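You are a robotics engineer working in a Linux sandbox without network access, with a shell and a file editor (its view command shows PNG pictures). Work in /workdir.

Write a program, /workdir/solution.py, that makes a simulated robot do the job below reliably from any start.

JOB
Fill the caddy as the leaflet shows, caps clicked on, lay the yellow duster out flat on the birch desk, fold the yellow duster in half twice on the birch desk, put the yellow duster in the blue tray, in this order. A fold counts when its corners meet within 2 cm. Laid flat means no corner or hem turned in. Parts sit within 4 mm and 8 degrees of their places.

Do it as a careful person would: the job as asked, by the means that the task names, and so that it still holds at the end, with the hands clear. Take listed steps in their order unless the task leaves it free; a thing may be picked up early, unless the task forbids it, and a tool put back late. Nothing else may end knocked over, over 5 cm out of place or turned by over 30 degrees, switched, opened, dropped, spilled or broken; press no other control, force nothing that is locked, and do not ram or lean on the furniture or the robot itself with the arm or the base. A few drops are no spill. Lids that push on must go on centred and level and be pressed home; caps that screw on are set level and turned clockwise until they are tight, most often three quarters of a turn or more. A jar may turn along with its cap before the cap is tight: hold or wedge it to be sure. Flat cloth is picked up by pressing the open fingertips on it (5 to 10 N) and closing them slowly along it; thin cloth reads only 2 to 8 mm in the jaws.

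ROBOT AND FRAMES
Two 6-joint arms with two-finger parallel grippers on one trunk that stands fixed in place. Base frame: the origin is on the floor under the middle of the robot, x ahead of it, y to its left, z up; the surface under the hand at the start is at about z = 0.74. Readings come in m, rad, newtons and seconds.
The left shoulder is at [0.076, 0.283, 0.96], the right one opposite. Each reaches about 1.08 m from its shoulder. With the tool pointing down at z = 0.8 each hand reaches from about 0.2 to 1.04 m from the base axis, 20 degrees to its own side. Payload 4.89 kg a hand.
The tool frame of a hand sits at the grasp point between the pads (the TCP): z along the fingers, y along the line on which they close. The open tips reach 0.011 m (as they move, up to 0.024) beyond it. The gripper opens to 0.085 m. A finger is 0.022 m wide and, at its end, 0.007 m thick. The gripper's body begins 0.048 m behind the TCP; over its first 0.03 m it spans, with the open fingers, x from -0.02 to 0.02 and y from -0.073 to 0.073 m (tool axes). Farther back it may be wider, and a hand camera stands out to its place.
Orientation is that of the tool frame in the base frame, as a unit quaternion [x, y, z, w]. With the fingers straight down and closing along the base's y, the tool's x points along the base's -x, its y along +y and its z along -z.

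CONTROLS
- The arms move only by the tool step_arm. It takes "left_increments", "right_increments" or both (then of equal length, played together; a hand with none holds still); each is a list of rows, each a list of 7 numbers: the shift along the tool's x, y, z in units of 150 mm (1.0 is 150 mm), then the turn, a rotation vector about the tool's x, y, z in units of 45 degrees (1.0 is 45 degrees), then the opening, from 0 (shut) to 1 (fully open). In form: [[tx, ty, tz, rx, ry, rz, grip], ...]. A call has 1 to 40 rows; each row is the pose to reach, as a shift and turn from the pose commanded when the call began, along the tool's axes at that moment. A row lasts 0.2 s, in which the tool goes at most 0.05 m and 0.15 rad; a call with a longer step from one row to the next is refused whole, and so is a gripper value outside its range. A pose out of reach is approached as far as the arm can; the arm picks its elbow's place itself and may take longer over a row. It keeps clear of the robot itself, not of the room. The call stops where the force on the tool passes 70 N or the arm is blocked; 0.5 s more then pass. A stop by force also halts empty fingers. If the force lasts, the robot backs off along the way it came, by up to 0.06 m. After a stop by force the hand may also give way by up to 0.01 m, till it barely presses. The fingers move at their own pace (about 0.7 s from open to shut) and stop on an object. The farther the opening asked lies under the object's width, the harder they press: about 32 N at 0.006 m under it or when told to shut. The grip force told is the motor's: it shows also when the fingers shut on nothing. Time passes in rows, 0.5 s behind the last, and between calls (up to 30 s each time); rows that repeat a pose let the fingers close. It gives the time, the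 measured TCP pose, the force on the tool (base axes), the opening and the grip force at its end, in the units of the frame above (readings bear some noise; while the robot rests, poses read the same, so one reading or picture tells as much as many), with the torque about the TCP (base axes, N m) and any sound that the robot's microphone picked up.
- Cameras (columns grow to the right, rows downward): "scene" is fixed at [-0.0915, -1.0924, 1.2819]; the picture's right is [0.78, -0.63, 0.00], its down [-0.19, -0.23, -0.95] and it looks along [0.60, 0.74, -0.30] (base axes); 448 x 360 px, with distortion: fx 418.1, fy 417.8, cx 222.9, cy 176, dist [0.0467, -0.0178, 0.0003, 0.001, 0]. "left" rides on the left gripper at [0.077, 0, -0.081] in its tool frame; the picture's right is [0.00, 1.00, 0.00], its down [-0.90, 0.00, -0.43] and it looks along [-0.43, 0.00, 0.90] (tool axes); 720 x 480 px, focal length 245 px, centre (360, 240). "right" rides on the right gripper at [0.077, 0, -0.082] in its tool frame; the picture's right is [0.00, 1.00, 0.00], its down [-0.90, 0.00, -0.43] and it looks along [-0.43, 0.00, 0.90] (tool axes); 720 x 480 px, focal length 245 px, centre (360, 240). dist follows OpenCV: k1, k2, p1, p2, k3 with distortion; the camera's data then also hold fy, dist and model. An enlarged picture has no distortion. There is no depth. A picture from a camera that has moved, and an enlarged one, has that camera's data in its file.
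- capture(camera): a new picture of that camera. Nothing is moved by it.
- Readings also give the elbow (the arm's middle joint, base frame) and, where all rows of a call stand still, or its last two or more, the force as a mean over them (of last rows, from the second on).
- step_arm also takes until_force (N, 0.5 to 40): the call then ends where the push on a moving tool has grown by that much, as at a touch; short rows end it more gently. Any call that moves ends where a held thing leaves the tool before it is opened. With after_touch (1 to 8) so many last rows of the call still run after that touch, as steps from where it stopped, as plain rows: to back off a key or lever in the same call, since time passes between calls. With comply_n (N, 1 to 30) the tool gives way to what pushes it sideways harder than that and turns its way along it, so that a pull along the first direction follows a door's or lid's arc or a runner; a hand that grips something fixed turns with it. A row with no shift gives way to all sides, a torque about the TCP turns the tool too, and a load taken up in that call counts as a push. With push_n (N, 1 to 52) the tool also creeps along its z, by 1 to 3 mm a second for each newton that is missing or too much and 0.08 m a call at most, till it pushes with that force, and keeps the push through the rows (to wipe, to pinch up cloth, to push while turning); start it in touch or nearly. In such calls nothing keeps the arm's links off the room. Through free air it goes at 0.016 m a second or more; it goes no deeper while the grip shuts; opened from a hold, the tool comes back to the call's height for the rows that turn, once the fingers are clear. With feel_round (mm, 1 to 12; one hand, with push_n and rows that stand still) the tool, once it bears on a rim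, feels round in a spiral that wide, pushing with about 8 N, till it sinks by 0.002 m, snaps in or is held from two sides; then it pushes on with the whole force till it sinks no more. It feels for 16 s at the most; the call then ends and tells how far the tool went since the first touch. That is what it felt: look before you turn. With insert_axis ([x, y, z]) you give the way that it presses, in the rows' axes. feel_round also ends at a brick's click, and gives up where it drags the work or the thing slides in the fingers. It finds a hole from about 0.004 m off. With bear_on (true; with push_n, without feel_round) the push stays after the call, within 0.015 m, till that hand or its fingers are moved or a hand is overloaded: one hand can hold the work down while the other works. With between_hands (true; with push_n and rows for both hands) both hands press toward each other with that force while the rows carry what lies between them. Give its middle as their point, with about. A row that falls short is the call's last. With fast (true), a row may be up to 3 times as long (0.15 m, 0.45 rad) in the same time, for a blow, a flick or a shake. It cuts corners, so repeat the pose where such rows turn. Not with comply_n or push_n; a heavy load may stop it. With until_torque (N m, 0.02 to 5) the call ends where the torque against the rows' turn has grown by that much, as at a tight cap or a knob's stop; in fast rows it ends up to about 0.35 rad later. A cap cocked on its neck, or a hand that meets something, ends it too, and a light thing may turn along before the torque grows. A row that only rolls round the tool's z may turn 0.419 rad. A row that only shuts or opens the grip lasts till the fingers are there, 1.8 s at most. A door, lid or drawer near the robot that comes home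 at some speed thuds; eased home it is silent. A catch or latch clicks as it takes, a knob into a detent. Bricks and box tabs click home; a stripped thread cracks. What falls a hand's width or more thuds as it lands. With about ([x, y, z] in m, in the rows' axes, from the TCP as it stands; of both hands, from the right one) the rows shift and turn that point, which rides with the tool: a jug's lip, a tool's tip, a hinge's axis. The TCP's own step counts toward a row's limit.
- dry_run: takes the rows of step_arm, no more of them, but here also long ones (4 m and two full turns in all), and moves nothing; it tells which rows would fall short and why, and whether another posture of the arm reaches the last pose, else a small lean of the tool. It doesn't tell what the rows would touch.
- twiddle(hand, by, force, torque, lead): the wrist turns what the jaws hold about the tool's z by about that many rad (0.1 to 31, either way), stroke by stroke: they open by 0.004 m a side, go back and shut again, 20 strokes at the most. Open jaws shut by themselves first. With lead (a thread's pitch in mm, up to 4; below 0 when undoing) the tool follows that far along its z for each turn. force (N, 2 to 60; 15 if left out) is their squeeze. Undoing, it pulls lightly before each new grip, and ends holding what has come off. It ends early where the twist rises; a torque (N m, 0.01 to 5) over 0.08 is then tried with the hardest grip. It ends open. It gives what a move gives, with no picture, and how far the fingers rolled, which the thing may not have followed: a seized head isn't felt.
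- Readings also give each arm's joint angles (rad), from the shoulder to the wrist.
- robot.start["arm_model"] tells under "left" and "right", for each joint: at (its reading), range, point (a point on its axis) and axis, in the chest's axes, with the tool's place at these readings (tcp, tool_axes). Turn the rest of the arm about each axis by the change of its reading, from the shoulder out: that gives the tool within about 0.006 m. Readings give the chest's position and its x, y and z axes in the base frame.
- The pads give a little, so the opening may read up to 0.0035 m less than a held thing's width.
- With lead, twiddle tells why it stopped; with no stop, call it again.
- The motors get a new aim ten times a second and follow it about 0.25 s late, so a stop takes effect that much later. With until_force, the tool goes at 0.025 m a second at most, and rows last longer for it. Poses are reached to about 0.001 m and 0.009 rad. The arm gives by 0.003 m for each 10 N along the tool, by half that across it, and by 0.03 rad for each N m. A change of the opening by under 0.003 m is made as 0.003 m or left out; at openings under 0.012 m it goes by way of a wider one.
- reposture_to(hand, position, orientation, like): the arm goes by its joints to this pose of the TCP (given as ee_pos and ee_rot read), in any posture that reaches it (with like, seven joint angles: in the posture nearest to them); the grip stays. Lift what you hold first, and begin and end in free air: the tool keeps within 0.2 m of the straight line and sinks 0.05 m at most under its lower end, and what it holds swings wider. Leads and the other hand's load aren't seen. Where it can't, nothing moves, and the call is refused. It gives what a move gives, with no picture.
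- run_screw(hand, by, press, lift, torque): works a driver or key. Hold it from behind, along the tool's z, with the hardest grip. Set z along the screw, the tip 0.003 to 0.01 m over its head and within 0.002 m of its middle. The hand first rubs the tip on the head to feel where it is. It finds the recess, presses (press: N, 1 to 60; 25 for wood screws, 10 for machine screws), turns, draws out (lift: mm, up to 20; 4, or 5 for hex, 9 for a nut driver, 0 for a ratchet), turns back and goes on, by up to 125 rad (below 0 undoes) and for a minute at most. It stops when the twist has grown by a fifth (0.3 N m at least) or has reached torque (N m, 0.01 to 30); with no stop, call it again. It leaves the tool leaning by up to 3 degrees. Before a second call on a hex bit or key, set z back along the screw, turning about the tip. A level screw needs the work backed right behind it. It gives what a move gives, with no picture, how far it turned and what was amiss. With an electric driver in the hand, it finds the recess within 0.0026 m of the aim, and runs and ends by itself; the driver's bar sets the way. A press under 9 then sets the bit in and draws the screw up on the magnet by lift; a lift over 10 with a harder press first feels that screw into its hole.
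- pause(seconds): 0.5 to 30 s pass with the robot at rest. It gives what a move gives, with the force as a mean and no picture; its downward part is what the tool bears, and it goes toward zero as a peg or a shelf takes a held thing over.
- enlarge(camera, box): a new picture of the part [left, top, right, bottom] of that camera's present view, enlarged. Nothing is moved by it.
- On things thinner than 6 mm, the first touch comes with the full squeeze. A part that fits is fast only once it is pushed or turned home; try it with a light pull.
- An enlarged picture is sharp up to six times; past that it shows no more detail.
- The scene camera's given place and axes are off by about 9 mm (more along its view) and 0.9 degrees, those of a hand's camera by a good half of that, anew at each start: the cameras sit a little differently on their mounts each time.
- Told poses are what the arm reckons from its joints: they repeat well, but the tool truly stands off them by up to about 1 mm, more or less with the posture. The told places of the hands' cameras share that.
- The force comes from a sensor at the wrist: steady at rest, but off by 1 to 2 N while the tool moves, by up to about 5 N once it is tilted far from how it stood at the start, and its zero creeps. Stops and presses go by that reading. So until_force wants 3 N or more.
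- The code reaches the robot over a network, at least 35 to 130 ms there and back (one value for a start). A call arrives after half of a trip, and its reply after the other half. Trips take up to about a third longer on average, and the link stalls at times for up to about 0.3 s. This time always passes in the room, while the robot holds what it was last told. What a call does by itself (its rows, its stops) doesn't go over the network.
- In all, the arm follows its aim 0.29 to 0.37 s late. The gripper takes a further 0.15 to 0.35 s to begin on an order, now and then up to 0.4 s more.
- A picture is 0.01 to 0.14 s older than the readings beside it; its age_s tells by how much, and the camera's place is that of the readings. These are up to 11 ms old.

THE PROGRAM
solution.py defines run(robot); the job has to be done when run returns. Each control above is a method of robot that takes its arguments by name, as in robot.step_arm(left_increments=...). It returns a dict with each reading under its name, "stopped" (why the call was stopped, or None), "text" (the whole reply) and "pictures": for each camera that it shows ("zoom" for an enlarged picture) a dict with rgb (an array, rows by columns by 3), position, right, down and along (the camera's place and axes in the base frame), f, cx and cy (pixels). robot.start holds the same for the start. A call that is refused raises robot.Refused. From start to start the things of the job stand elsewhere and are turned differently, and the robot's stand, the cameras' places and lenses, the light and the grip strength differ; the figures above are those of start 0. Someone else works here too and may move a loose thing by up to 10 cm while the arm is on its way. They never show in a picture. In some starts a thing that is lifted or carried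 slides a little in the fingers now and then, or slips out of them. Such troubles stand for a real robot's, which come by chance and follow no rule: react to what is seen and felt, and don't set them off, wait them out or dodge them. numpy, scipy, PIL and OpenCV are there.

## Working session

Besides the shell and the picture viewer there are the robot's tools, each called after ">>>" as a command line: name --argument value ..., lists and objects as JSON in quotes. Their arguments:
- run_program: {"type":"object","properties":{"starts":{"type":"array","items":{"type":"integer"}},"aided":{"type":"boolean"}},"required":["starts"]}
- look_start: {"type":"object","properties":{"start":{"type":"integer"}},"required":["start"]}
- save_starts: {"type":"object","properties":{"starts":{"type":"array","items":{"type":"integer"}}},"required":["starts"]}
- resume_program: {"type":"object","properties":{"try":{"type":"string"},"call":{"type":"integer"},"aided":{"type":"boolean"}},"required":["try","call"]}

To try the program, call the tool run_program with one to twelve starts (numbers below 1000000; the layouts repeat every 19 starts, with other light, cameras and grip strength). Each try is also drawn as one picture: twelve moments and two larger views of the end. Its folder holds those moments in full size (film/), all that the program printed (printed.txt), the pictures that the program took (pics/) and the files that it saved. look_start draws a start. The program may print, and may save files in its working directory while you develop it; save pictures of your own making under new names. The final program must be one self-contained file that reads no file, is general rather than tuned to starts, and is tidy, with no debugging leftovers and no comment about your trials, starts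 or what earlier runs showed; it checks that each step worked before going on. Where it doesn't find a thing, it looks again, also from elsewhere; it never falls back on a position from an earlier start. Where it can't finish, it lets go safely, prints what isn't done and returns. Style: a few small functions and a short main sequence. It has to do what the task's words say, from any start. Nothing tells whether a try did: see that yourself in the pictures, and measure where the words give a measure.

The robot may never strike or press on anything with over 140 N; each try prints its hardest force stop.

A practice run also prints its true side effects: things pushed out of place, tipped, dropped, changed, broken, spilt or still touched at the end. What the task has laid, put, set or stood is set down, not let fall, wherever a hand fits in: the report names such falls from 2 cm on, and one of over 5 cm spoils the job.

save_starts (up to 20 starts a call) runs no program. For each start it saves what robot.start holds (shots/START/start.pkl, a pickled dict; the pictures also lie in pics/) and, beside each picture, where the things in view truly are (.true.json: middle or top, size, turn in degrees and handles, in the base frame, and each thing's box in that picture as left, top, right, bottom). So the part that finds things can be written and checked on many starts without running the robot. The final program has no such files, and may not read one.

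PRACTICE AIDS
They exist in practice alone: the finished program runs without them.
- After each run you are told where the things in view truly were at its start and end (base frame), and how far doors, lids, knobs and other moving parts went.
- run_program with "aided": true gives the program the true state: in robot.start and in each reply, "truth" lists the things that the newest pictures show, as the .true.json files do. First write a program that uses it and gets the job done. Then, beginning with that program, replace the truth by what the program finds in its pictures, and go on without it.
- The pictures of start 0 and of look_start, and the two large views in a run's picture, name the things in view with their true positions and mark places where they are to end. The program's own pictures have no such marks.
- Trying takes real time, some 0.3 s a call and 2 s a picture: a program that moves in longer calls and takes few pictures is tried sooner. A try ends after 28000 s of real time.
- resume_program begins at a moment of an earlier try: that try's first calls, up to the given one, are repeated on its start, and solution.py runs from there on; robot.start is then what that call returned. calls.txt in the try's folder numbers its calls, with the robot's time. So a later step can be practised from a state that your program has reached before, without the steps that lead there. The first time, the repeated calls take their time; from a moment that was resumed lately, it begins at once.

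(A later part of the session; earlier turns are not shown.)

```bash
cd /workdir; cat src/h_fold.py src/z_main.py
```

```text
# ---------------------------------------------------------------- folding and stowing

HALF = SIDE / 2
DEPTH = 0.026
BEARING = 1.38
# The fingertips' way over a fold, in halves of its span: travel and height, and the hand's roll.
FOLD_WAY = (0.292, 0.357, 0.45), (0.584, 0.714, 0.9), (0.981, 0.97, 1.5), (1.28, 0.755, 1.85), (1.596, 0.52, 2.2), (1.888, 0.261, 2.55)


class Rumpled(Exception):
    """The duster has lost its shape and has to be laid out again."""


def see_sheet(arms, lane, length, width, slack=0.028):
    """The corners of the folded duster, if it has this size."""
    outline = see_cloth(arms, lane)
    gaps(f'{length} {width}')  # dev
    if not is_sheet(outline, length, width, slack):
        raise Rumpled
    return corners_of(outline)


def sides_of(corners):
    """For each hand the near and the far end of the sheet's side."""
    return {"left": corners[[3, 2]], "right": corners[[0, 1]]}


def turn_right(arms, corners, end, aside=None):
    """Turn the folded duster by a quarter turn."""
    shove(arms, corners.mean(0), heading(axis_of(corners)), end, -np.pi / 2, aside)


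def tips_at(place, yaw, gap, lean, finger=0.0):
    """The pose at which the fingertips' middle is at the place, or with `finger` the tip of the lower finger."""
    hand_pose = backed(pose(place, yaw, gap, lean), fingertip(gap))
    across = attitude(hand_pose).apply([0, 1, 0])
    return but(hand_pose, finger * np.sign(across[Z]) * across * gap / 2)


def pointing(hand, tip, bearing, lean, gap=0.0, roll=0.0):
    """A hand leaning toward the bearing (mirrored for the left one), its lower fingertip at `tip`, rolled about its fingers."""
    side = -SIDES[hand]
    return tips_at(tip, side * (bearing - np.pi / 2 - roll), gap, lean * np.cross(towards(side * bearing), UP), 1.0)


def at_edge(arms, lane, length, width, work):
    """Shove the duster till its near end juts over the desk's edge, for the work that takes it by that end."""
    lengths, overhang = length, 0.021 if length == SIDE else 0.025
    for attempt in range(7):
        corners = see_sheet(arms, lane, length, width, 0.05)
        sides, goal = corners[[1, 2]] - corners[[0, 3]], np.array([lane.edge - overhang, lane.middle[Y] - 0.01, DESK])
        if attempt == 0:
            lengths = np.clip(norm(sides) - 0.002, length - 0.006, length + 0.004)[:, None]
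        corners[[0, 3]] = near = corners[[1, 2]] - lengths * unit(sides)
        slant = heading(near[1] - near[0]) - np.pi / 2 if width == SIDE else heading(axis_of(corners))
        log('EDGE', r3(near[:, X] - goal[X]), r3(near[:, Y].mean() - goal[Y]), round(heading(axis_of(corners)), 3), round(slant, 3))  # dev
        if abs(near[:, X] - goal[X]).max() > 0.004 + 0.002 * attempt or abs(near[:, Y].mean() - goal[Y]) > 0.025:
            aside = (0, 0.11, 0) if width == SIDE else None
            shove(arms, near.mean(0) + 0.06 * towards(slant), slant, goal + (0.06, 0, 0), -0.25 * slant * (width < length), aside)
        elif work(arms, lane, corners):
            return
    raise Rumpled


def take_overhang(arms, tips):
    """Come from the side and take the corners that jut over the desk's edge by their faces. True if all hands hold."""
    def at(out=0.0, aside=0.0, height=0.0, gap=0.07):
        return {hand: pointing(hand, tip + (-out, SIDES[hand] * aside, height), BEARING, 1.05, gap) for hand, tip in tips.items()}

    above, under = [at(0.004, 0.06, 0.12), at(0.004, 0.06, 0.04)], [at(0.004, 0.06, -0.033), at(0.004, 0, -0.033), at()]
    if together(arms, above) and together(arms, under, step=0.005, until_force=7):
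        state(arms, 'under')  # dev
        together(arms, [at(gap=gap) for gap in (0.05, 0.035, 0.025, 0.018, 0.012, 0.006, 0, 0)])
        state(arms, 'gripped')  # dev
        if all(0.0007 < arms.now[hand + "_opening"] < 0.014 for hand in tips):
            return True
    opened = {hand: but(arms.aim[hand], gap=0.05) for hand in tips}
    together(arms, [opened, {hand: but(p, (-0.012, SIDES[hand] * 0.06, 0)) for hand, p in opened.items()}], step=0.015)
    return False


def overhanging(lane, hand, near, far):
    """Where a fingertip goes to take the end of this side."""
    along = unit(far - near)
    inside = far - SIDES[hand] * DEPTH * np.cross(UP, along)
    return inside + along * (lane.edge - 0.014 - inside[X]) / along[X] - 0.001 * UP


def fold_way(hand, tip, near, far, last_lean, gap=0.0):
    """The poses that carry a fingertip from the near end of a side to over the far end, the hand rolling with the cloth."""
    along = unit(far - near)
    half = (far + near - 2 * tip) @ along / 2
    return [pointing(hand, tip + half * (travel * along + height * UP), BEARING + 0.13 * travel, np.interp(travel, (0.5, 1.5), (1.05, last_lean)), gap, roll)
            for travel, height, roll in FOLD_WAY]


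def fold_over(arms, lane, corners):
    """Take the overhanging end by its corners and lay it on the far end."""
    tips, ways, opened = {}, {}, {}
    for hand, (near, far) in sides_of(corners).items():
        tips[hand] = overhanging(lane, hand, near, far)
        for lean in np.arange(1.05, 0.3, -0.1):
            ways[hand], last = fold_way(hand, tips[hand], near, far, lean), fold_way(hand, tips[hand], near, far, lean, 0.02)[-1]
            opened[hand] = [last, last, but(backed(last, 0.025), (0.005, SIDES[hand] * 0.02, 0))]
            if min(clearance(p, [lane, *lane.things]) for p in ways[hand][2:] + opened[hand]) > 0.008:
                break
        log('LEAN', hand, round(lean, 2))  # dev
    if not take_overhang(arms, tips):
        return False
    arms.move(**ways, step=0.025)
    state(arms, 'laid')  # dev
    arms.move(**opened, step=0.01)
    return True


def see_tray(arms):
    """The tray's middle and turn, and the view that shows it."""
    for x, y in ((0.62, 0.0), (0.52, -0.1), (0.68, 0.05)):
        let_go(arms)
        together(arms, [{"left": pose((x, y, 1.14)), "right": pose((0.3, -0.65, 1.05), gap=PINCH)}])
        view = arms.look([0, 0, 450, 300])
        if (outline := outline_of(view, "blue", DESK + 0.02)) is not None:
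            middle, size, angle = cv2.minAreaRect(outline[:, :2].astype(np.float32))
            SEEN[0] += 1; snap(view, f'look{SEEN[0]}'); log('TRAY', r3(middle), r3(size), round(angle, 1))  # dev
            if abs(np.subtract(size, 0.255)).max() < 0.025:
                return np.r_[middle, DESK], np.radians(angle), view
    raise Trouble("the tray wasn't found")


def trailing(tip, bearing, lean, skew=BEARING - np.pi / 4, gap=0.0):
    """The right hand's pose at which the held packet's diagonal leaves the fingertips with this bearing and lean."""
    turn = attitude(pointing("right", tip, bearing, lean)) * Rotation.from_rotvec((0, skew, 0))
    return backed(pose_of(tip, turn, gap), fingertip(gap))


def way_into(tray, diagonal):
    """The poses that draw the hanging packet down along a diagonal of the tray."""
    along = towards(diagonal)
    end = tray - 0.08 * along + 0.016 * np.cross(UP, along)
    way = (0.27, 0.29, -0.1, 0.6), (0.25, 0.235, -0.1, 0.6), (0.17, 0.15, 0.1, 0.6), (0.06, 0.07, 0.4, 0.6), (0.0, 0.022, 0.5, 0.5)
    return [trailing(end + back * along + height * UP, diagonal, lean, skew) for back, height, lean, skew in way]


def stow(arms, lane, corners):
    """Take the folded duster by its four corners, which lie at the near right, and draw it down into the tray."""
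    tray, turn, _ = see_tray(arms)
    diagonals = sorted(wrap(turn + np.pi / 4 + np.pi / 2 * np.arange(4) - 1.4) + 1.4, key=lambda diagonal: abs(diagonal - 1.4))
    diagonal = max(diagonals, key=lambda diagonal: all(reaches("right", p) for p in way_into(tray, diagonal)))
    arms.move(left=[pose((0.5, 0.5, 1.1))])
    tip = overhanging(lane, "right", *sides_of(corners)["right"]) + (0, 0.004, 0)
    if not take_overhang(arms, {"right": tip}):
        return False
    way = way_into(tray, diagonal)
    arms.move(right=[trailing(tip + shift, BEARING - skew, lean, skew) for shift, lean, skew in
                     (((0, 0, 0.03), 1.05, 0), ((0.03, 0.03, 0.12), 0.7, 0.3), ((0.09, 0.09, 0.26), 0.0, 0.6))] + way[:1] + way[:-1], step=0.025)
    arms.move(right=way[-1:], step=0.01, until_force=8)
    opened = but(arms.aim["right"], gap=0.024)
    arms.move(right=[opened, opened, but(backed(opened, 0.05), -0.015 * towards(diagonal))], step=0.012)
    return True


def check_tray(arms):
    """The duster has to lie folded and wholly inside the tray."""
    tray, turn, view = see_tray(arms)
    outline = outline_of(view, "yellow", DESK + 0.01)
    gaps('tray')  # dev
    if outline is None or not is_sheet(outline, HALF, HALF, 0.025):
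        raise Rumpled
    log('INSIDE', abs((outline - tray) @ np.transpose([towards(turn), towards(turn + np.pi / 2)])).max())  # dev
    if abs((outline - tray) @ np.transpose([towards(turn), towards(turn + np.pi / 2)])).max() > 0.125:
        raise Rumpled


def put_duster_away(arms, lane):
    for attempt in range(6):
        try:
            lay_flat(arms, lane)
            at_edge(arms, lane, SIDE, SIDE, fold_over)
            turn_right(arms, see_sheet(arms, lane, HALF, SIDE), lane.middle, (-0.055, 0.085, 0))
            at_edge(arms, lane, SIDE, HALF, fold_over)
            turn_right(arms, see_sheet(arms, lane, HALF, HALF), lane.middle - (0.07, 0, 0))
            at_edge(arms, lane, HALF, HALF, stow)
            return check_tray(arms)
        except Rumpled:
            print("The duster doesn't lie as it should; it is laid out again.")
            log('RUMPLED')  # dev
    raise Trouble("the duster couldn't be folded and put in the tray")


# ---------------------------------------------------------------- the job

def withdraw(arms):
    """Set down whatever a hand still holds, and lift both hands clear."""
    for hand in SIDES:
        if arms.now[hand + "_grasp_force"] > 5 and arms.now[hand + "_opening"] > 0.001:
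            arms.move(**{hand: [but(arms.aim[hand], z=TOUCH, gap=0.0)]}, step=0.005, until_force=5)
            arms.move(**{hand: [but(arms.aim[hand], gap=0.06)] * 2})
    together(arms, [{hand: lifted(p, 0.95) for hand, p in arms.aim.items()}])


def run(robot):
    robot = Counted(robot)  # dev
    arms, undone = Arms(robot), "filling the caddy and putting the duster away"
    try:
        park(arms)
        bench = Bench(meet_caddy(arms), {}, {}, [])
        log('MOUNT', View.mount.tolist(), View.birch.tolist())  # dev
        survey(arms, bench)
        fill_caddy(arms, bench)
        undone = "putting the duster away"
        log('FILLED', CALLS[0], arms.now['t'], r3(bench.caddy.middle), round(bench.caddy.yaw, 3))  # dev
        put_duster_away(arms, Lane(bench.things()))
        print("Done.")
    except (Trouble, robot.Refused) as trouble:
        print(f"Not done: {undone} ({trouble}).")
        import traceback; log(traceback.format_exc())  # dev
    withdraw(arms)
```

```bash
cd /workdir; cat src/g_cloth.py
```

```text
# ---------------------------------------------------------------- the duster

SIDE = 0.35
NIP, PINCH = 0.04, 0.05
PATIENCE = 880
TOUCH = DESK + 0.026
CELL = 0.005
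GRID = np.stack(np.meshgrid(np.arange(0.37, 0.95, CELL), np.arange(-0.5, 0.7, CELL), [DESK], indexing="ij"), -1)[:, :, 0]


@dataclass
class Tip:
    """A point of the duster's outline that juts out, the outline both ways from it, and how much it looks like a corner."""
    place: np.ndarray
    inward: np.ndarray
    angle: float
    ways: tuple
    corner: float

    def inset(self, gap):
        """How far in it is pinched; the wide pinch reaches past a corner that is turned in."""
        return 0.033 if gap == NIP else 0.042 if self.corner > 0.5 else 0.052

    def grip(self, gap):
        return Grip(self.place + self.inset(gap) * self.inward, self.inward, gap)


@dataclass
class Grip:
    """Where the cloth is pinched: a nip keeps to one layer of a heap, the wider pinch creases it less."""
    place: np.ndarray
    inward: np.ndarray
    gap: float = NIP


class Lane:
    """The clear strip of desk on which the duster is worked, and what stands beside it."""

    def __init__(self, things):
        self.things, self.blocked = things, np.zeros(GRID.shape[:2], bool)
        self.middle, self.edge, self.room = np.array([0.63, 0.06, DESK]), 0.42, None

    def update(self, view):
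        hidden = ndimage.binary_dilation(view.shows("yellow", GRID) > 0, iterations=3)
        self.blocked = ndimage.binary_opening(np.where(hidden, self.blocked, view.shows("birch", GRID) == 0), np.ones((5, 5)))
        self.room = ndimage.distance_transform_edt(~self.blocked) * CELL
        xs, ys = GRID[:, 0, X], GRID[0, :, Y]
        across = ndimage.distance_transform_edt(~self.blocked[(xs > 0.48) & (xs < 0.82)].any(0))
        best = np.argmax(across * (abs(ys - 0.06) < 0.13))
        self.edge = desk_edge(view, ys[best])
        self.middle = np.array([max(self.edge + 0.205, 0.62), ys[best], DESK])
        log('lane', r3(self.middle), across[best] * CELL, round(self.edge, 4))  # dev

    def distance(self, points):
        """Whatever is neither bare desk nor duster counts as 3 cm high."""
        cells = (points[:, :2] - GRID[0, 0, :2]).T / CELL
        return np.hypot(ndimage.map_coordinates(self.room, cells, order=1), np.maximum(points[:, Z] - DESK - 0.03, 0))

    def admits(self, hand, hand_pose):
        return reaches(hand, lifted(hand_pose, 0.84)) and clearance(hand_pose, [self, *self.things]) > 0.005


def desk_edge(view, y):
    """The x at which the picture, beside the duster, turns most sharply from the floor to the lighter desk."""
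    xs = np.arange(0.37, 0.48, 0.0005)
    points = np.stack(np.meshgrid(xs, y + np.linspace(-0.3, 0.3, 90), [DESK], indexing="ij"), -1)[:, :, 0]
    light = view.colours_at(points.reshape(-1, 3))[:, 0].reshape(len(xs), -1)
    bare = view.shows("yellow", points).max(0) < 1
    return xs[(ndimage.gaussian_filter1d(light, 3, axis=0, order=1) @ bare).argmax()]


def outline_of(view, colour, z):
    """The outline of the largest patch of this colour, anticlockwise, with a point every 2 mm."""
    mask = cv2.morphologyEx(view.mask(colour).astype(np.uint8), cv2.MORPH_CLOSE, np.ones((5, 5)))
    contours = cv2.findContours(mask, cv2.RETR_EXTERNAL, cv2.CHAIN_APPROX_NONE)[0]
    if not contours:
        return None
    points = view.on_plane(max(contours, key=cv2.contourArea)[:, 0] + 0.5, z)
    points = ndimage.gaussian_filter1d(points, 1.0, axis=0, mode="wrap")[::1 if area(points) > 0 else -1]
    closed = np.vstack([points, points[:1]])
    along = np.r_[0, np.cumsum(norm(np.diff(closed, axis=0)))]
    return np.transpose([np.interp(np.arange(0, along[-1], 0.002), along, column) for column in closed.T])


def area(outline):
    return cv2.contourArea(outline[:, :2].astype(np.float32), True)


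def straight_run(points):
    """How far the points go on nearly straight from the first: the index of the last of them."""
    for count in range(6, len(points) // 2):
        chord = points[count] - points[0]
        if abs(np.cross(unit(chord), points[:count] - points[0])[:, 2]).max() > 0.003 + 0.03 * norm(chord):
            break
    return int(((points[:count] - points[0]) @ unit(points[count * 2 // 3] - points[0])).argmax())


def tips_of(outline):
    ahead, behind = (unit(np.roll(outline, k, 0) - outline) for k in (-14, 14))
    angles = np.arctan2(np.cross(ahead, behind)[:, 2], (ahead * behind).sum(1)) % (2 * np.pi)
    tips = []
    for k in np.flatnonzero((angles == ndimage.minimum_filter1d(angles, 21, mode="wrap")) & (angles < 2.6)):
        ways = np.roll(outline, -k, 0), np.roll(outline, -k - 1, 0)[::-1]
        edges = [way[:straight_run(way) + 1] for way in ways]
        first, second = (unit(edge[min(len(edge) - 1, 25)] - edge[min(len(edge) - 2, 3)]) for edge in edges)
        angle = np.arccos(first @ second)
        corner = np.exp(-((angle - np.pi / 2) / 0.2) ** 2) * min(1, min(map(len, edges)) / 30)
        tips.append(Tip(outline[k], unit(ahead[k] + behind[k]), angle, ways, corner))
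    return tips


def pairs_of(tips, gap):
    """Pairs of grips with their worth: the two ends of a hem, a corner and a point along its edge, a corner and any tip."""
    for tip in tips:
        first = tip.grip(gap)
        for way, sense in zip(tip.ways, (1, -1)):
            edge = way[:straight_run(way) + 1]
            end = min(tips, key=lambda other: norm(other.place - edge[-1]))
            if norm(end.place - edge[-1]) < 0.025:
                edge = edge[:norm(edge - end.place).argmin() + 1]
            length = norm(edge[-1] - edge[0])
            if not 0.2 < length < 0.375:
                edge = way[:np.argmax(norm(way - tip.place) > 0.24) + 1]
            along = unit(edge[-1] - edge[max(0, len(edge) - 30)])
            across = sense * np.cross(UP, along)
            if 0.31 < length < 0.375 and end.angle < 2.0:
                inward = unit(unit(across - along) + end.inward)
                second = Grip(edge[-1] + end.inset(gap) * inward, inward, gap)
                yield 2 * tip.corner + end.corner + (0.5 if length > 0.335 else -0.4), "hem", first, second
            if len(edge) > 1:
                turned_in = np.clip(min(SIDE - length, length - 0.215), 0, None) * (end.corner > 0.5)
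                second = Grip(edge[-1] - (gap / 2 + turned_in) * along + (gap - 0.01) * across, across, gap)
                worth, kind = (2 * tip.corner, "part") if 0.2 < length < 0.375 else (1.5 * tip.corner - 0.4, "side")
                yield worth + length, kind, first, second
        for other in tips:
            if 0.2 < norm(other.place - tip.place) < 0.42:
                diagonal = unit(other.place - tip.place) @ tip.inward > 0.985
                yield 1.5 * tip.corner - 0.35 - 0.5 * diagonal, "any", first, other.grip(gap)


def line_of(poses):
    """The middle of the line between the two hands, its angle from the y axis and its length."""
    between = (poses["left"] - poses["right"])[:2]
    return (poses["left"] + poses["right"])[:3] / 2, wrap(heading(between) - np.pi / 2), norm(between)


def swung(poses, middle, z, slant=0.0, width=None, lean=0.0):
    """The two hands moved as one, so that the line between them has this middle, height and slant."""
    _, old_slant, old_width = line_of(poses)
    half = (width or old_width) / 2 * towards(slant + np.pi / 2)
    return {hand: pose(np.r_[middle[:2], z] + SIDES[hand] * half, p[YAW] + slant - old_slant, p[GAP], (0, -lean))
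            for hand, p in poses.items()}


def apart(poses):
    """The gap between the two hands and their cameras, seen from above."""
    left, right = ([p[:3], p[:3] + 0.065 * attitude(p).apply([1, 0, 0])] for p in poses.values())
    return min(norm((a - b)[:2]) for a in left for b in right) - 0.125


def under_forearm(hand, place, other):
    """Whether a hand at `other` would stand in the way of the arm that reaches to `place`."""
    forward, offset = unit((place - (0.06, 0.42 * SIDES[hand], 0)) * (1, 1, 0)), other - place
    return offset @ forward < 0.08 and -SIDES[hand] * np.cross(forward, offset)[2] < 0.11 + 0.05 * (offset @ forward < -0.05)


def by_hand(*grips):
    return dict(zip(SIDES, sorted(grips, key=lambda grip: -grip.place[Y])))


def poses_at(grip):
    """The hand's poses over a grip at which the fingers close along its direction."""
    yaws = (heading(grip.inward) + np.pi / 2) % np.pi + np.pi * np.arange(-2, 2)
    return [pose((*grip.place[:2], TOUCH + 0.003), yaw, grip.gap) for yaw in sorted(yaws, key=abs)]


def hands_for(lane, grips, way):
    """Poses of the two hands at their grips from which they can go the way; None if there are none."""
    places = [grip.place for grip in grips.values()]
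    if under_forearm("left", *places) or under_forearm("right", *places[::-1]):
        return None
    choices = [[p for p in poses_at(grips[hand]) if lane.admits(hand, p)] for hand in SIDES]
    options = [dict(zip(SIDES, pair)) for pair in product(*choices)]
    for poses in sorted(options, key=lambda poses: -min(apart(poses), 0.06)):
        if apart(poses) > 0 and all(lane.admits(hand, step[hand]) for step in way(poses) for hand in SIDES):
            return poses


def together(arms, steps, **options):
    return arms.move(**{hand: [step[hand] for step in steps] for hand in steps[0]}, **options)


def touch_down(arms, poses):
    """Set the fingertips on the cloth. False where something else is in the way."""
    floor = {hand: but(p, z=DESK + fingertip(p[GAP])) for hand, p in poses.items()}
    if not together(arms, [{hand: but(p, z=z) for hand, p in poses.items()} for z in (max(0.8, min(arms.aim[h][Z] for h in poses)), 0.795)]):
        return False
    together(arms, [floor], step=0.005, until_force=7)
    return all(arms.aim[hand][Z] < floor[hand][Z] + 0.024 for hand in poses)


def work_fingers(arms, shifts, gap, push):
    """Open or close the fingers slowly while their tips press on the cloth, each hand shifting by its shift."""
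    start = {hand: arms.aim[hand] for hand in shifts}
    steps = []
    for part in (0, 0, *np.linspace(0, 1, 1 + round(max(abs(p[GAP] - gap) for p in start.values()) / 0.005)), 1):
        gaps = {hand: p[GAP] + (gap - p[GAP]) * part for hand, p in start.items()}
        steps.append({h: but(p, shifts[h] * part + UP * (fingertip(gaps[h]) - fingertip(p[GAP])), gap=gaps[h]) for h, p in start.items()})
    together(arms, steps, push_n=push)


def pinch(arms, poses, inwards, tries=3, push=8):
    """Pinch up a pleat; a hand with an inward direction keeps its inner finger still. True if all hands hold."""
    together(arms, [{hand: but(p, z=0.89) for hand, p in poses.items()}])
    for attempt in range(tries):
        if not touch_down(arms, poses):
            return False
        work_fingers(arms, {hand: inwards[hand] * p[GAP] / 2 for hand, p in poses.items()}, 0.0, push)
        together(arms, [{hand: but(arms.aim[hand], 0.006 * UP) for hand in poses}])
        log('PINCH', attempt, [(h[0], arms.now[h + '_opening'], arms.now[h + '_grasp_force']) for h in poses])  # dev
        poses = {h: but(p, 0.004 * inwards[h], gap=p[GAP] + 0.01) for h, p in poses.items() if arms.now[h + "_opening"] < 0.0017}
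        if not poses:
            return True
    return False


def let_go(arms):
    """Open the hands and lift them off the desk."""
    for attempt in range(3):
        low = {hand: but(p, gap=max(PINCH, p[GAP])) for hand, p in arms.aim.items() if p[Z] < 0.88 or p[GAP] < 0.01}
        if not low or together(arms, [low, {hand: lifted(p, 0.89) for hand, p in low.items()}]):
            return


def look_down(arms, middle):
    let_go(arms)
    together(arms, [{"left": pose((middle[X] - 0.02, middle[Y], 1.14)), "right": pose((0.5, middle[Y] - 0.4, 1.0), gap=PINCH)}])
    return arms.look([144, 0, 576, 288])


def shove(arms, start, start_yaw, end, end_yaw, aside=None):
    """Press open fingertips on the cloth and shove and turn it over the desk.

    The left hand does it alone, or it stands `aside` from the middle, in axes that turn along, and the right one opposite.
    """
    def hands_at(part, heights):
        place, yaw = (1 - part) * start[:2] + part * end[:2], (1 - part) * start_yaw + part * end_yaw
        offset = Rotation.from_rotvec(UP * yaw).apply(aside or (0, 0, 0))
        return {hand: pose(np.r_[place, z] + SIDES[hand] * offset, yaw) for hand, z in heights.items()}

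    above = hands_at(0, dict.fromkeys(SIDES if aside else ["left"], 0.89))
    if together(arms, [above]) and touch_down(arms, above):
        heights = {hand: arms.aim[hand][Z] for hand in above}
        parts = np.linspace(0, 1, 2 + int(abs(end_yaw - start_yaw) / 0.13))
        together(arms, [hands_at(part, heights) for part in (0, *parts, 1)], step=0.015, push_n=8)


def turn_across(arms, lane, outline, first, second):
    """Shove the duster to the lane's middle and turn it till the grips lie side by side.

    Gives the turn, or None where it is too small for two hands.
    """
    angle = -wrap(2 * heading(first.place - second.place) - np.pi) / 2
    contour = outline[:, :2].astype(np.float32)
    moments = cv2.moments(contour)
    middle = np.array([moments["m10"], moments["m01"]]) / moments["m00"]
    if all(cv2.pointPolygonTest(contour, middle + out * towards((np.pi - angle) / 2)[:2], False) > 0 for out in (-0.15, 0.15)):
        shove(arms, middle, -angle / 2, lane.middle, angle / 2, (0, 0.1, 0))
        return Rotation.from_rotvec(UP * angle)


def trail_out(arms, lane, outline):
    """Lift the duster by one point and trail it over the desk, so that its lowest corner comes to lie alone."""
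    grips = [Grip(tip.place + 0.028 * tip.inward, tip.inward) for tip in RANDOM.permutation(tips_of(outline))]
    options = [(hand, grip, p) for grip in grips for hand in SIDES for p in poses_at(grip) if lane.admits(hand, p)]
    grip = Grip(0.7 * outline.mean(0) + 0.3 * RANDOM.choice(outline), towards(RANDOM.uniform(0, np.pi)))
    options += [(hand, grip, p) for hand in SIDES for p in poses_at(grip) if reaches(hand, p) and clearance(p, lane.things) > 0.005]
    if not options:
        raise Trouble("the duster lies where no hand can take it")
    hand, grip, start = options[0]
    log('  pair 0 trail', hand, r3(grip.place[:2]))  # dev
    if hand == "right":
        arms.move(left=[pose((0.5, 0.5, 1.1))])
    drawn = towards(0.8 * SIDES[hand])
    if held := pinch(arms, {hand: start}, {hand: grip.inward}):
        top, end, lean = lane.middle - 0.19 * drawn, lane.middle + 0.19 * drawn, 0.6 * np.cross(drawn * (1, -1, 0), UP)
        way = (top, 1.2, lean), (top, 1.2, lean), (top, 1.14, lean), (end - 0.06 * drawn, 0.81, (0, 0)), (end, TOUCH + 0.012, (0, 0))
        arms.move(**{hand: [but(arms.aim[hand], z=0.92)] + [pose((*place[:2], z), 0.0, 0.0, lean) for place, z, lean in way]})
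    return drawn if held else None


def spread(arms, lane, first, second, slack):
    """Lift the duster by a corner and a second grip, let it hang free and draw it out with the held hem leading.

    Gives the way it was drawn, or None where the hands can't take it so.
    """
    grips = by_hand(first, second)
    normal = np.cross(grips["left"].place - grips["right"].place, UP)
    homeward = not slack and (first.inward + second.inward) @ normal > 0
    drawn, lean = towards(np.pi * homeward), 0.75 * homeward

    def way(poses):
        width = min(line_of(poses)[2], 0.32)
        middle = lane.middle + (0, np.sign((first.place - second.place)[Y]) * max(0, 0.275 - width) / 2, 0)
        return [swung(poses, middle + along * drawn, z, 0, width, lean * (z > 1)) for along, z in
                ((-0.195, 1.13), (-0.195, 1.09), (0.06, 0.82), (0.14, TOUCH + 0.024), (0.125, TOUCH + 0.002))]

    if not (poses := hands_for(lane, grips, way)):
        return None
    if not pinch(arms, poses, {hand: grip.inward for hand, grip in grips.items()}):
        return 0 * drawn
    held, top = dict(arms.aim), line_of(way(poses)[0])[0]
    middle, slant, width = line_of(held)
    width = min(width, 0.32)
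    together(arms, [swung(held, middle, 0.82, slant, width)] + [
        swung(held, middle + (top - middle) * part, 0.84 + 0.29 * min(1, 1.4 * part), slant * (1 - part), width, lean * part)
        for part in (0.25, 0.5, 0.75, 1, 1, 1)])
    if slack and width < 0.31:
        together(arms, [swung(held, top, 1.13, 0, min(0.32, width + 0.1))], step=0.004, until_force=3)
        held = swung(held, top, 1.13, 0, line_of(arms.aim)[2] - 0.006)
    log('HANG', homeward, round(width, 3), round(line_of(held)[2], 3), [(arms.now[h + '_opening'], arms.now[h + '_grasp_force']) for h in SIDES])  # dev
    together(arms, way(held)[1:-1])
    together(arms, way(held)[-1:], step=0.004, until_force=8)
    outward = {hand: -(first.gap / 2 + 0.009) * towards(heading(grip.inward) - slant) for hand, grip in grips.items()}
    work_fingers(arms, {hand: 0.012 * drawn + outward[hand] for hand in grips}, first.gap + 0.01, 5)
    return drawn


def corners_of(outline):
    """Where the sides of a four-sided outline cross: at the near right, far right, far left and near left."""
    rough = cv2.boxPoints(cv2.minAreaRect(outline[:, :2].astype(np.float32)))
    marks = np.sort([norm(outline[:, :2] - corner).argmin() for corner in rough])
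    lines = []
    for start, end in zip(marks, np.r_[marks[1:], marks[0] + len(outline)]):
        side = outline[np.linspace(start, end, 41)[3:-3].astype(int) % len(outline), :2]
        normal = np.linalg.svd(side - side.mean(0))[2][1]
        lines.append(np.r_[normal, -normal @ side.mean(0)])
    crossings = np.cross(np.roll(lines, 1, 0), lines)
    corners = np.c_[crossings[:, :2] / (crossings[:, 2:] + 1e-9), np.full(4, DESK)]
    return np.roll(corners, -corners.sum(1).argmin(), 0)


def is_sheet(outline, length, width, slack):
    """Whether the outline is that of a rectangle, so long and so wide, with its corners out."""
    corners, size = corners_of(outline), 1.011 * np.array([length, width] * 2)
    sides, missing = norm(np.roll(corners, -1, 0) - corners), norm((outline[:, None] - corners)[..., :2]).min(0)
    log('sheet', r3(sides, 4), r3(missing), round(area(outline) / length / width, 3), r3(corners[:, :2]))  # dev
    return abs(sides - size).max() < slack and missing.max() < slack + 0.0025 and abs(area(outline) - size[0] * size[1]) < 1.2 * slack * size.max()


def axis_of(corners):
    return unit(corners[1] - corners[0] + corners[2] - corners[3])


def see_cloth(arms, lane):
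    for shift in ((0, 0, 0), (-0.1, 0.2, 0), (-0.1, -0.2, 0)):
        view = look_down(arms, lane.middle + shift)
        lane.update(view)
        outline = outline_of(view, "yellow", DESK + 0.003)
        d = true('yellow duster'); SEEN[0] += 1; snap(view, f'look{SEEN[0]}'); log('LOOK', SEEN[0], 'call', CALLS[0], 't', arms.now['t'], d and (d['lies_open'], d['top_z'], d['own_corners']))  # dev
        if outline is not None:
            pickle.dump((outline, d, np.clip(view.rgb, 0, 255).astype(np.uint8), view.eye, view.axes, view.f, view.centre), open(f'o{SEEN[0]}.pkl', 'wb'))  # dev
            return outline
    raise Trouble("the duster wasn't found")


def open_out(arms, lane, outline, drawn, stale, may_turn=True):
    """One step toward a flat duster, by the most promising grips; the staler the work, the freer the choice."""
    tips, gap = tips_of(outline), PINCH if area(outline) > 0.7 * SIDE ** 2 else NIP
    log('  tips', stale, [(r3(t.place[:2]), round(np.degrees(t.angle)), round(t.corner, 2)) for t in tips])  # dev
    if drawn is None or not tips:
        return trail_out(arms, lane, outline)
    min(tips, key=lambda tip: tip.place @ drawn).corner += 0.4 * norm(drawn)
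    pairs = sorted((pair for pair in pairs_of(tips, gap) if pair[0] > 0.3), key=lambda pair: (0.3 + 0.3 * stale) * RANDOM.random() - pair[0])
    for worth, kind, first, second in pairs:
        if may_turn and pairs[0][0] > max(2, worth + 0.5):
            may_turn = False
            if (turn := turn_across(arms, lane, outline, *pairs[0][2:])) is not None:
                log('  pair', round(pairs[0][0], 2), 'rot', r3(pairs[0][2].place[:2]), r3(pairs[0][3].place[:2]))  # dev
                return open_out(arms, lane, see_cloth(arms, lane), turn.apply(drawn), stale, False)
        if (result := spread(arms, lane, first, second, kind in ("side", "any"))) is not None:
            log('  pair', round(worth, 2), kind, r3(first.place[:2]), r3(second.place[:2]))  # dev
            return result
    return trail_out(arms, lane, outline)


def lay_flat(arms, lane):
    """Open the duster out till it lies flat and square in the lane. Gives its corners."""
    drawn, widest, stale, slack = None, 0.0, 0, 0.009
    while True:
        outline = see_cloth(arms, lane)
        corners, share = corners_of(outline), area(outline) / SIDE ** 2
        if is_sheet(outline, SIDE, SIDE, slack) and norm(corners.mean(0) - lane.middle) < 0.08 and abs(heading(axis_of(corners))) < 0.2:
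            return corners
        if arms.now["t"] > PATIENCE:
            raise Trouble("the duster couldn't be laid flat")
        if share > 0.9:
            drawn, slack = np.zeros(3), min(slack + 0.002, 0.019)
        widest, stale = (share, 0) if share > 1.1 * widest else (widest, stale + 1)
        if stale > (3 if widest < 0.75 else 6):
            drawn, widest, stale = None, 0.0, 0
        drawn = open_out(arms, lane, outline, drawn, stale * (0.3 if share > 0.9 else 1))
```

```bash
cd /workdir; cat src/f_caddy.py
```

```text
BOARD = DESK + 0.006
FLOOR = DESK + 0.005
CARRY = 0.88
GRIPS = {MISTER: 0.058, TUBE: 0.055, BRUSH: 0.058, BLOWER: 0.055, BLUE_CAP: 0.017, GREEN_CAP: 0.014}
SEATS = {BLUE_CAP: (MISTER, 0.082, 0.094), GREEN_CAP: (TUBE, 0.072, 0.081)}
ORDER = MISTER, TUBE, BLUE_CAP, GREEN_CAP, BRUSH, BLOWER
SPINS = np.linspace(-np.pi, np.pi, 36, endpoint=False)


@dataclass
class Bench:
    """Where the caddy and its parts were last seen."""
    caddy: Caddy
    loose: dict
    placed: dict
    views: list

    def things(self, *but_for):
        return [self.caddy] + [part for solid, part in {**self.loose, **self.placed}.items() if solid not in but_for]


@dataclass
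class Fingers:
    """The fingers, as something that hides what lies behind it."""
    hand_pose: np.ndarray

    def holds(self, points):
        x, y, z = np.moveaxis((points - self.hand_pose[:3]) @ attitude(self.hand_pose).as_matrix(), -1, 0)
        return (abs(x) < 0.014) & (abs(y) > self.hand_pose[GAP] / 2 - 0.002) & (z < 0.026)


def tipping(start, end):
    """The least rotation that takes one direction to the other."""
    normal = np.cross(start, end) + (1e-9, 0, 0)
    return Rotation.from_rotvec(unit(normal) * np.arctan2(norm(normal), start @ end))


def holding(held, foot, axis, spin, gap):
    """The hand's pose at which a part, given in the tool's frame, has this foot and axis."""
    turn = tipping(UP, axis) * Rotation.from_rotvec(UP * spin) * tipping(FINGERS_DOWN.apply(held.axis), UP) * FINGERS_DOWN
    return pose_of(foot - turn.apply(held.foot), turn, gap)


def carried(hand_pose, held):
    return Part(held.solid, hand_pose[:3] + attitude(hand_pose).apply(held.foot), attitude(hand_pose).apply(held.axis))


def in_hand(hand_pose, part):
    back = attitude(hand_pose).inv()
    return Part(part.solid, back.apply(part.foot - hand_pose[:3]), back.apply(part.axis))


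def backed(hand_pose, by):
    return but(hand_pose, -by * attitude(hand_pose).apply(UP))


def lifted(hand_pose, z):
    return but(hand_pose, z=max(hand_pose[Z], z))


def room(hand_pose, things, ground):
    """How clear the hand is, up to 12 mm, of the things and the ground, here and on its way in."""
    if norm(hand_pose[3:5]) > 1.0 or not all(reaches("left", p) for p in (hand_pose, backed(hand_pose, 0.06), but(hand_pose, z=0.96))):
        return -1.0
    balls = hand_shape(hand_pose[GAP])
    above = (hand_pose[Z] + attitude(hand_pose).apply(balls[:, :3])[:, Z] - balls[:, 3]).min() - ground
    return min(0.012, 3 * (above - 0.001), *(clearance(backed(hand_pose, by), things) for by in (0, 0.03, 0.06)))


def plan_grasp(part, things):
    """The best pose to take a part at, such that the hand can then hold it upright or, failing that, level."""
    solid, ground, options = part.solid, max(part.hull()[:, Z].min(), DESK), []
    gap = 2 * solid.radii.max() + 0.016
    level = GRIPS[solid] if part.tilt < 2.2 else solid.length - GRIPS[solid]
    leans = (0.0, 0.3, 0.55) if part.tilt < 0.5 else (0.4, 0.65, 0.9, 1.6) if part.tilt < 2.2 else (2.25, 2.45)
    for lean in {*leans, *np.negative(leans)}:
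        for depth in (0.012, 0.018) if part.tilt > 0.5 else (0.012,):
            axis = np.array([np.sin(lean), 0, -np.cos(lean)])
            held = Part(solid, depth * UP - level * axis, axis)
            for spin in SPINS:
                grasp = holding(held, part.foot, part.axis, spin, gap)
                uneven = abs(attitude(grasp).apply([0, 1, 0])[Z])
                if uneven < 0.3:
                    cost = 0.01 * abs(lean) + 0.004 * norm(grasp[3:5]) + 0.01 * uneven + 0.3 * depth + 0.0005 * abs(grasp[YAW])
                    options.append((room(grasp, things, ground) - cost - 0.005 * (abs(lean) > 1), grasp))
    worth, grasp = max(options, key=lambda option: option[0])
    log('grasp', solid.name, round(worth, 4), r3(grasp), round(room(grasp, things, ground), 4))  # dev
    return grasp if room(grasp, things, ground) > 0 else None


def plan_spin(held, foot, things, liked):
    """The spin about the upright at which the hand has most room to set the held part's foot there, and that room."""
    gap = 2 * held.solid.radii.max() + 0.012
    worths = [room(holding(held, foot, UP, spin, gap), things, DESK) - 0.002 * abs(wrap(spin - liked)) for spin in SPINS]
    return SPINS[np.argmax(worths)], max(worths)


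def settled(part, views, others):
    """A part that is nearly upright stands on the desk or on the board."""
    if part.tilt > 0.13:
        return part
    foot = np.r_[part.middle[:2], BOARD if part.foot[Z] > DESK + 0.003 else DESK]
    return refine(Part(part.solid, foot, UP), views, others, (0.01, 0.01, 0, 0, 0, 0), (3, 2, 1))[0]


def walk_round(arms, middle, z, size):
    """Three views of what lies at `middle`, from all round."""
    views = []
    for yaw in np.array([2.0, 0, -2.0]) * (1 if arms.aim["left"][YAW] > 0 else -1):
        arms.move(left=[lifted(arms.aim["left"], z), pose(np.r_[middle[:2], z] - 0.02 * towards(yaw), yaw)])
        views.append(arms.look_at(middle, size))
    return views


def look_closely(arms, bench, solid):
    """Look at a loose part from near by. Where it isn't there, search the desk again."""
    for attempt in range(8):
        if expected := bench.loose.get(solid):
            views = walk_round(arms, expected.middle, 0.92, 0.2)
            explain(views, bench.things(solid))
            if part := find_part(solid, views, bench.things(solid), expected):
                compare('close', part); keep(views, solid, bench)  # dev
                bench.loose[solid] = settled(part, views, bench.things(solid))
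                compare('settled', bench.loose[solid])  # dev
                return bench.loose[solid]
        survey(arms, bench, attempt)
    raise Trouble(f"the {solid.name} wasn't found")


def take(arms, bench, part):
    """Grasp a part and lift it. Gives it in the tool's frame, or None."""
    solid, grasp = part.solid, plan_grasp(part, bench.things(part.solid))
    if grasp is None:
        raise Trouble(f"there is no room to take the {solid.name}")
    over = backed(grasp, solid.length - GRIPS[solid] + 0.045)
    arms.move(left=[lifted(arms.aim["left"], 0.92), lifted(over, 0.92), over, over])
    seen, rating = rated(part, [arms.look_at(part.middle, 0.15)], bench.things(solid), reaches=(2, 1))
    log('still', round(rating, 2), r3((seen.middle - part.middle) * 1e3, 1))  # dev
    if rating < 0.7:
        return None
    if not arms.move(left=[grasp], step=0.005, until_force=5):
        arms.move(left=[backed(arms.aim["left"], 0.004)])
    here = arms.aim["left"]
    if norm(here[:3] - grasp[:3]) < 0.009:
        arms.move(left=[but(here, gap=2 * solid.radius(GRIPS[solid]) + 0.004), but(here, gap=0.0), but(here, gap=0.0)])
        held = in_hand(arms.read("left"), part)
        if grips(arms, solid):
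            arms.move(left=[but(here, 0.03 * UP, gap=0.0)], step=0.012)
            del bench.loose[solid]
            return Part(solid, held.foot * (1, 0, 1), unit(held.axis * (1, 0, 1)))
    arms.move(left=[but(here, gap=grasp[GAP]), but(here, gap=grasp[GAP]), over])
    return None


def grips(arms, solid):
    return arms.now["left_opening"] > 0.8 * solid.radius(GRIPS[solid])


def carry(arms, held, goal):
    """Carry the held part to high over the goal. False if it was lost on the way."""
    start = arms.aim["left"]
    height = max(p[Z] + CARRY - carried(p, held).hull()[:, Z].min() for p in (start, goal))
    arms.move(left=[lifted(start, height), lifted(goal, height), lifted(goal, height)], step=0.035)
    return grips(arms, held.solid)


def lower(arms, goal, early):
    """Sink to the goal, the last part slowly and only till a touch. Gives the height that is left."""
    arms.move(left=[but(goal, early * UP)] * 2, step=0.02)
    arms.move(left=[but(goal, -0.004 * UP)], step=0.003, until_force=4)
    return arms.read("left")[Z] - goal[Z]


def release(arms, solid):
    eased = but(arms.aim["left"], z=arms.read("left")[Z] + 0.0005)
    opened = but(eased, gap=2 * solid.radii.max() + 0.012)
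    away = backed(opened, solid.length - GRIPS[solid] + 0.03)
    arms.move(left=[eased, eased, opened, opened, away, lifted(away, 0.92)], step=0.03)


def free_spot(bench, held, liked):
    """A bare place on the desk where the held part can be stood, and the hand's pose for it."""
    spots = np.stack(np.meshgrid(np.arange(0.5, 0.76, 0.02), np.arange(0.1, 0.63, 0.02), [DESK]), -1).reshape(-1, 3)
    ring = spots[:, None] + np.array([0.035 * towards(angle) for angle in SPINS[::4]] + [np.zeros(3)])
    bare = np.max([view.shows("birch", ring) for view in bench.views], axis=0).min(1) == 1
    distances = np.min([thing.distance(spots + 0.02 * UP) for thing in bench.things()], axis=0)
    worths = np.minimum(distances, 0.1) - 0.1 * norm(spots - bench.caddy.middle) - ~bare
    for foot in spots[np.argsort(-worths)[:10]]:
        spin, worth = plan_spin(held, foot, bench.things(), liked)
        if worth > 0:
            break
    return holding(held, foot, UP, spin, 0.0)


def stand_up(arms, bench, held):
    """Stand the held part on the desk. One that the hand can't hold upright is laid on its side, to be taken anew."""
    flank = np.cross(held.axis, (0, -np.sign(held.axis[X]), 0))
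    lying = Part(held.solid, held.middle - flank * held.solid.radii.max(), flank)
    goal = free_spot(bench, held, 0.0) if held.axis[Z] < -0.3 else free_spot(bench, lying, np.sign(held.axis[X]) * np.pi / 2)
    log('spot', r3(goal))  # dev
    if carry(arms, held, goal):
        lower(arms, but(goal, -0.004 * UP), 0.03)
        bench.loose[held.solid] = carried(arms.aim["left"], held)
        release(arms, held.solid)


def home(bench, solid):
    """Where the part's foot belongs, and how deep that is under the rim that it has to pass."""
    if solid in SEATS:
        owner, seat, rim = SEATS[solid]
        return bench.placed[owner].at(seat), rim - seat
    return np.r_[bench.caddy.at(HOLES[solid][0])[:2], FLOOR], CADDY_TOP - FLOOR


def track_caddy(bench, views, hiding=()):
    """Fit the caddy anew; what stands in it goes with it."""
    old, others = bench.caddy, [*bench.placed.values(), *bench.loose.values(), *hiding]
    new, met = refine(old, views, others, (0.01, 0.01, 0, 0, 0, 0.1), (5, 4, 3, 2, 1.2, 0.8))
    compare(f'tracked {met:.2f}', new)  # dev
    if met < 0.5:
        new = find_caddy(views[-1], (0.02, 0.02, 0, 0, 0, 0.2), hiding) or old
    turn = Rotation.from_rotvec(UP * (new.yaw - old.yaw))
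    if norm(new.hull() - old.hull()).max() > 0.002:
        bench.placed = {s: Part(s, new.middle + turn.apply(p.foot - old.middle), turn.apply(p.axis)) for s, p in bench.placed.items()}
    bench.caddy = new


def fit_in(arms, bench, held):
    """Put the held part into its hole or, if it is a cap, press it on till it snaps. False if it is still in the hand."""
    solid = held.solid
    spin, _ = plan_spin(held, home(bench, solid)[0], bench.things(), bench.caddy.yaw + np.pi)
    if not carry(arms, held, holding(held, home(bench, solid)[0], UP, spin, 0.0)):
        return True
    here = arms.read("left")
    track_caddy(bench, [view := arms.look_at(bench.caddy.middle, 0.3)], [Fingers(here), carried(here, held)])
    compare('reckoned', carried(here, held)); picture(view, 'hover', [bench.caddy, carried(here, held)], [Fingers(here)])  # dev
    foot, depth = home(bench, solid)
    goal = holding(held, foot, UP, spin, 0.0)
    arms.move(left=[lifted(goal, here[Z])])
    arms.snapped = False
    short = lower(arms, goal, depth + 0.02)
    log('SHORT', solid.name, round(1000 * short, 1))  # dev
    if short > depth - 0.002 and not arms.snapped:
        arms.move(left=[arms.aim["left"]] * 3, push_n=10, feel_round=4, insert_axis=attitude(goal).inv().apply(-UP).tolist())
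        log('SHORT', solid.name, round(1000 * (arms.read('left')[Z] - goal[Z]), 1))  # dev
        if arms.read("left")[Z] - goal[Z] > short - 0.003 and not arms.snapped:
            return False
    for deeper in (0.009, 0.015):
        if solid in CAPS and not arms.snapped:
            arms.move(left=[but(arms.aim["left"], z=goal[Z] - deeper)], step=0.002, until_force=30)
            log('SHORT', solid.name, round(1000 * (arms.read('left')[Z] - goal[Z]), 1), arms.force('left'))  # dev
    bench.placed[solid] = Part(solid, foot, UP)
    release(arms, solid)
    return True


def check_caddy(arms, bench):
    """Look at the caddy from all round. What doesn't sit in its place counts as loose again."""
    views = walk_round(arms, bench.caddy.middle + 0.04 * UP, 0.95, 0.22)
    track_caddy(bench, views)
    capped = [SEATS[cap][0] for cap in CAPS if cap in bench.placed]
    for solid in [solid for solid in ORDER if solid in bench.placed and solid not in capped]:
        part, rating = rated(bench.placed.pop(solid), views, bench.things(), slack=(0.004,) * 3 + (0.05,) * 3)
        foot = home(bench, solid)[0]
        compare(f'placed {rating:.2f} {r3((part.foot - foot) * 1e3, 1)}', part)  # dev
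        if rating > 0.6 and norm(part.foot - foot) < 0.005 and part.tilt < 0.15:
            bench.placed[solid] = Part(solid, part.foot + part.axis * (foot[Z] - part.foot[Z]), part.axis)
        else:
            bench.loose[solid] = part
    picture(views[1], 'check', bench.things())  # dev


def fill_caddy(arms, bench):
    for attempt in range(16):
        in_the_way = [solid for solid, part in bench.loose.items() if bench.caddy.distance(part.hull()).min() < 0.01]
        waiting = [solid for solid in ORDER if solid not in bench.placed]
        if not waiting:
            return
        part = look_closely(arms, bench, (in_the_way + waiting)[0])
        if held := take(arms, bench, part):
            if part.tilt > 0.5 or part.solid is not waiting[0] or not fit_in(arms, bench, held):
                stand_up(arms, bench, held)
            if part.tilt < 0.5 or in_the_way:
                check_caddy(arms, bench)
    raise Trouble("the caddy couldn't be filled")
```

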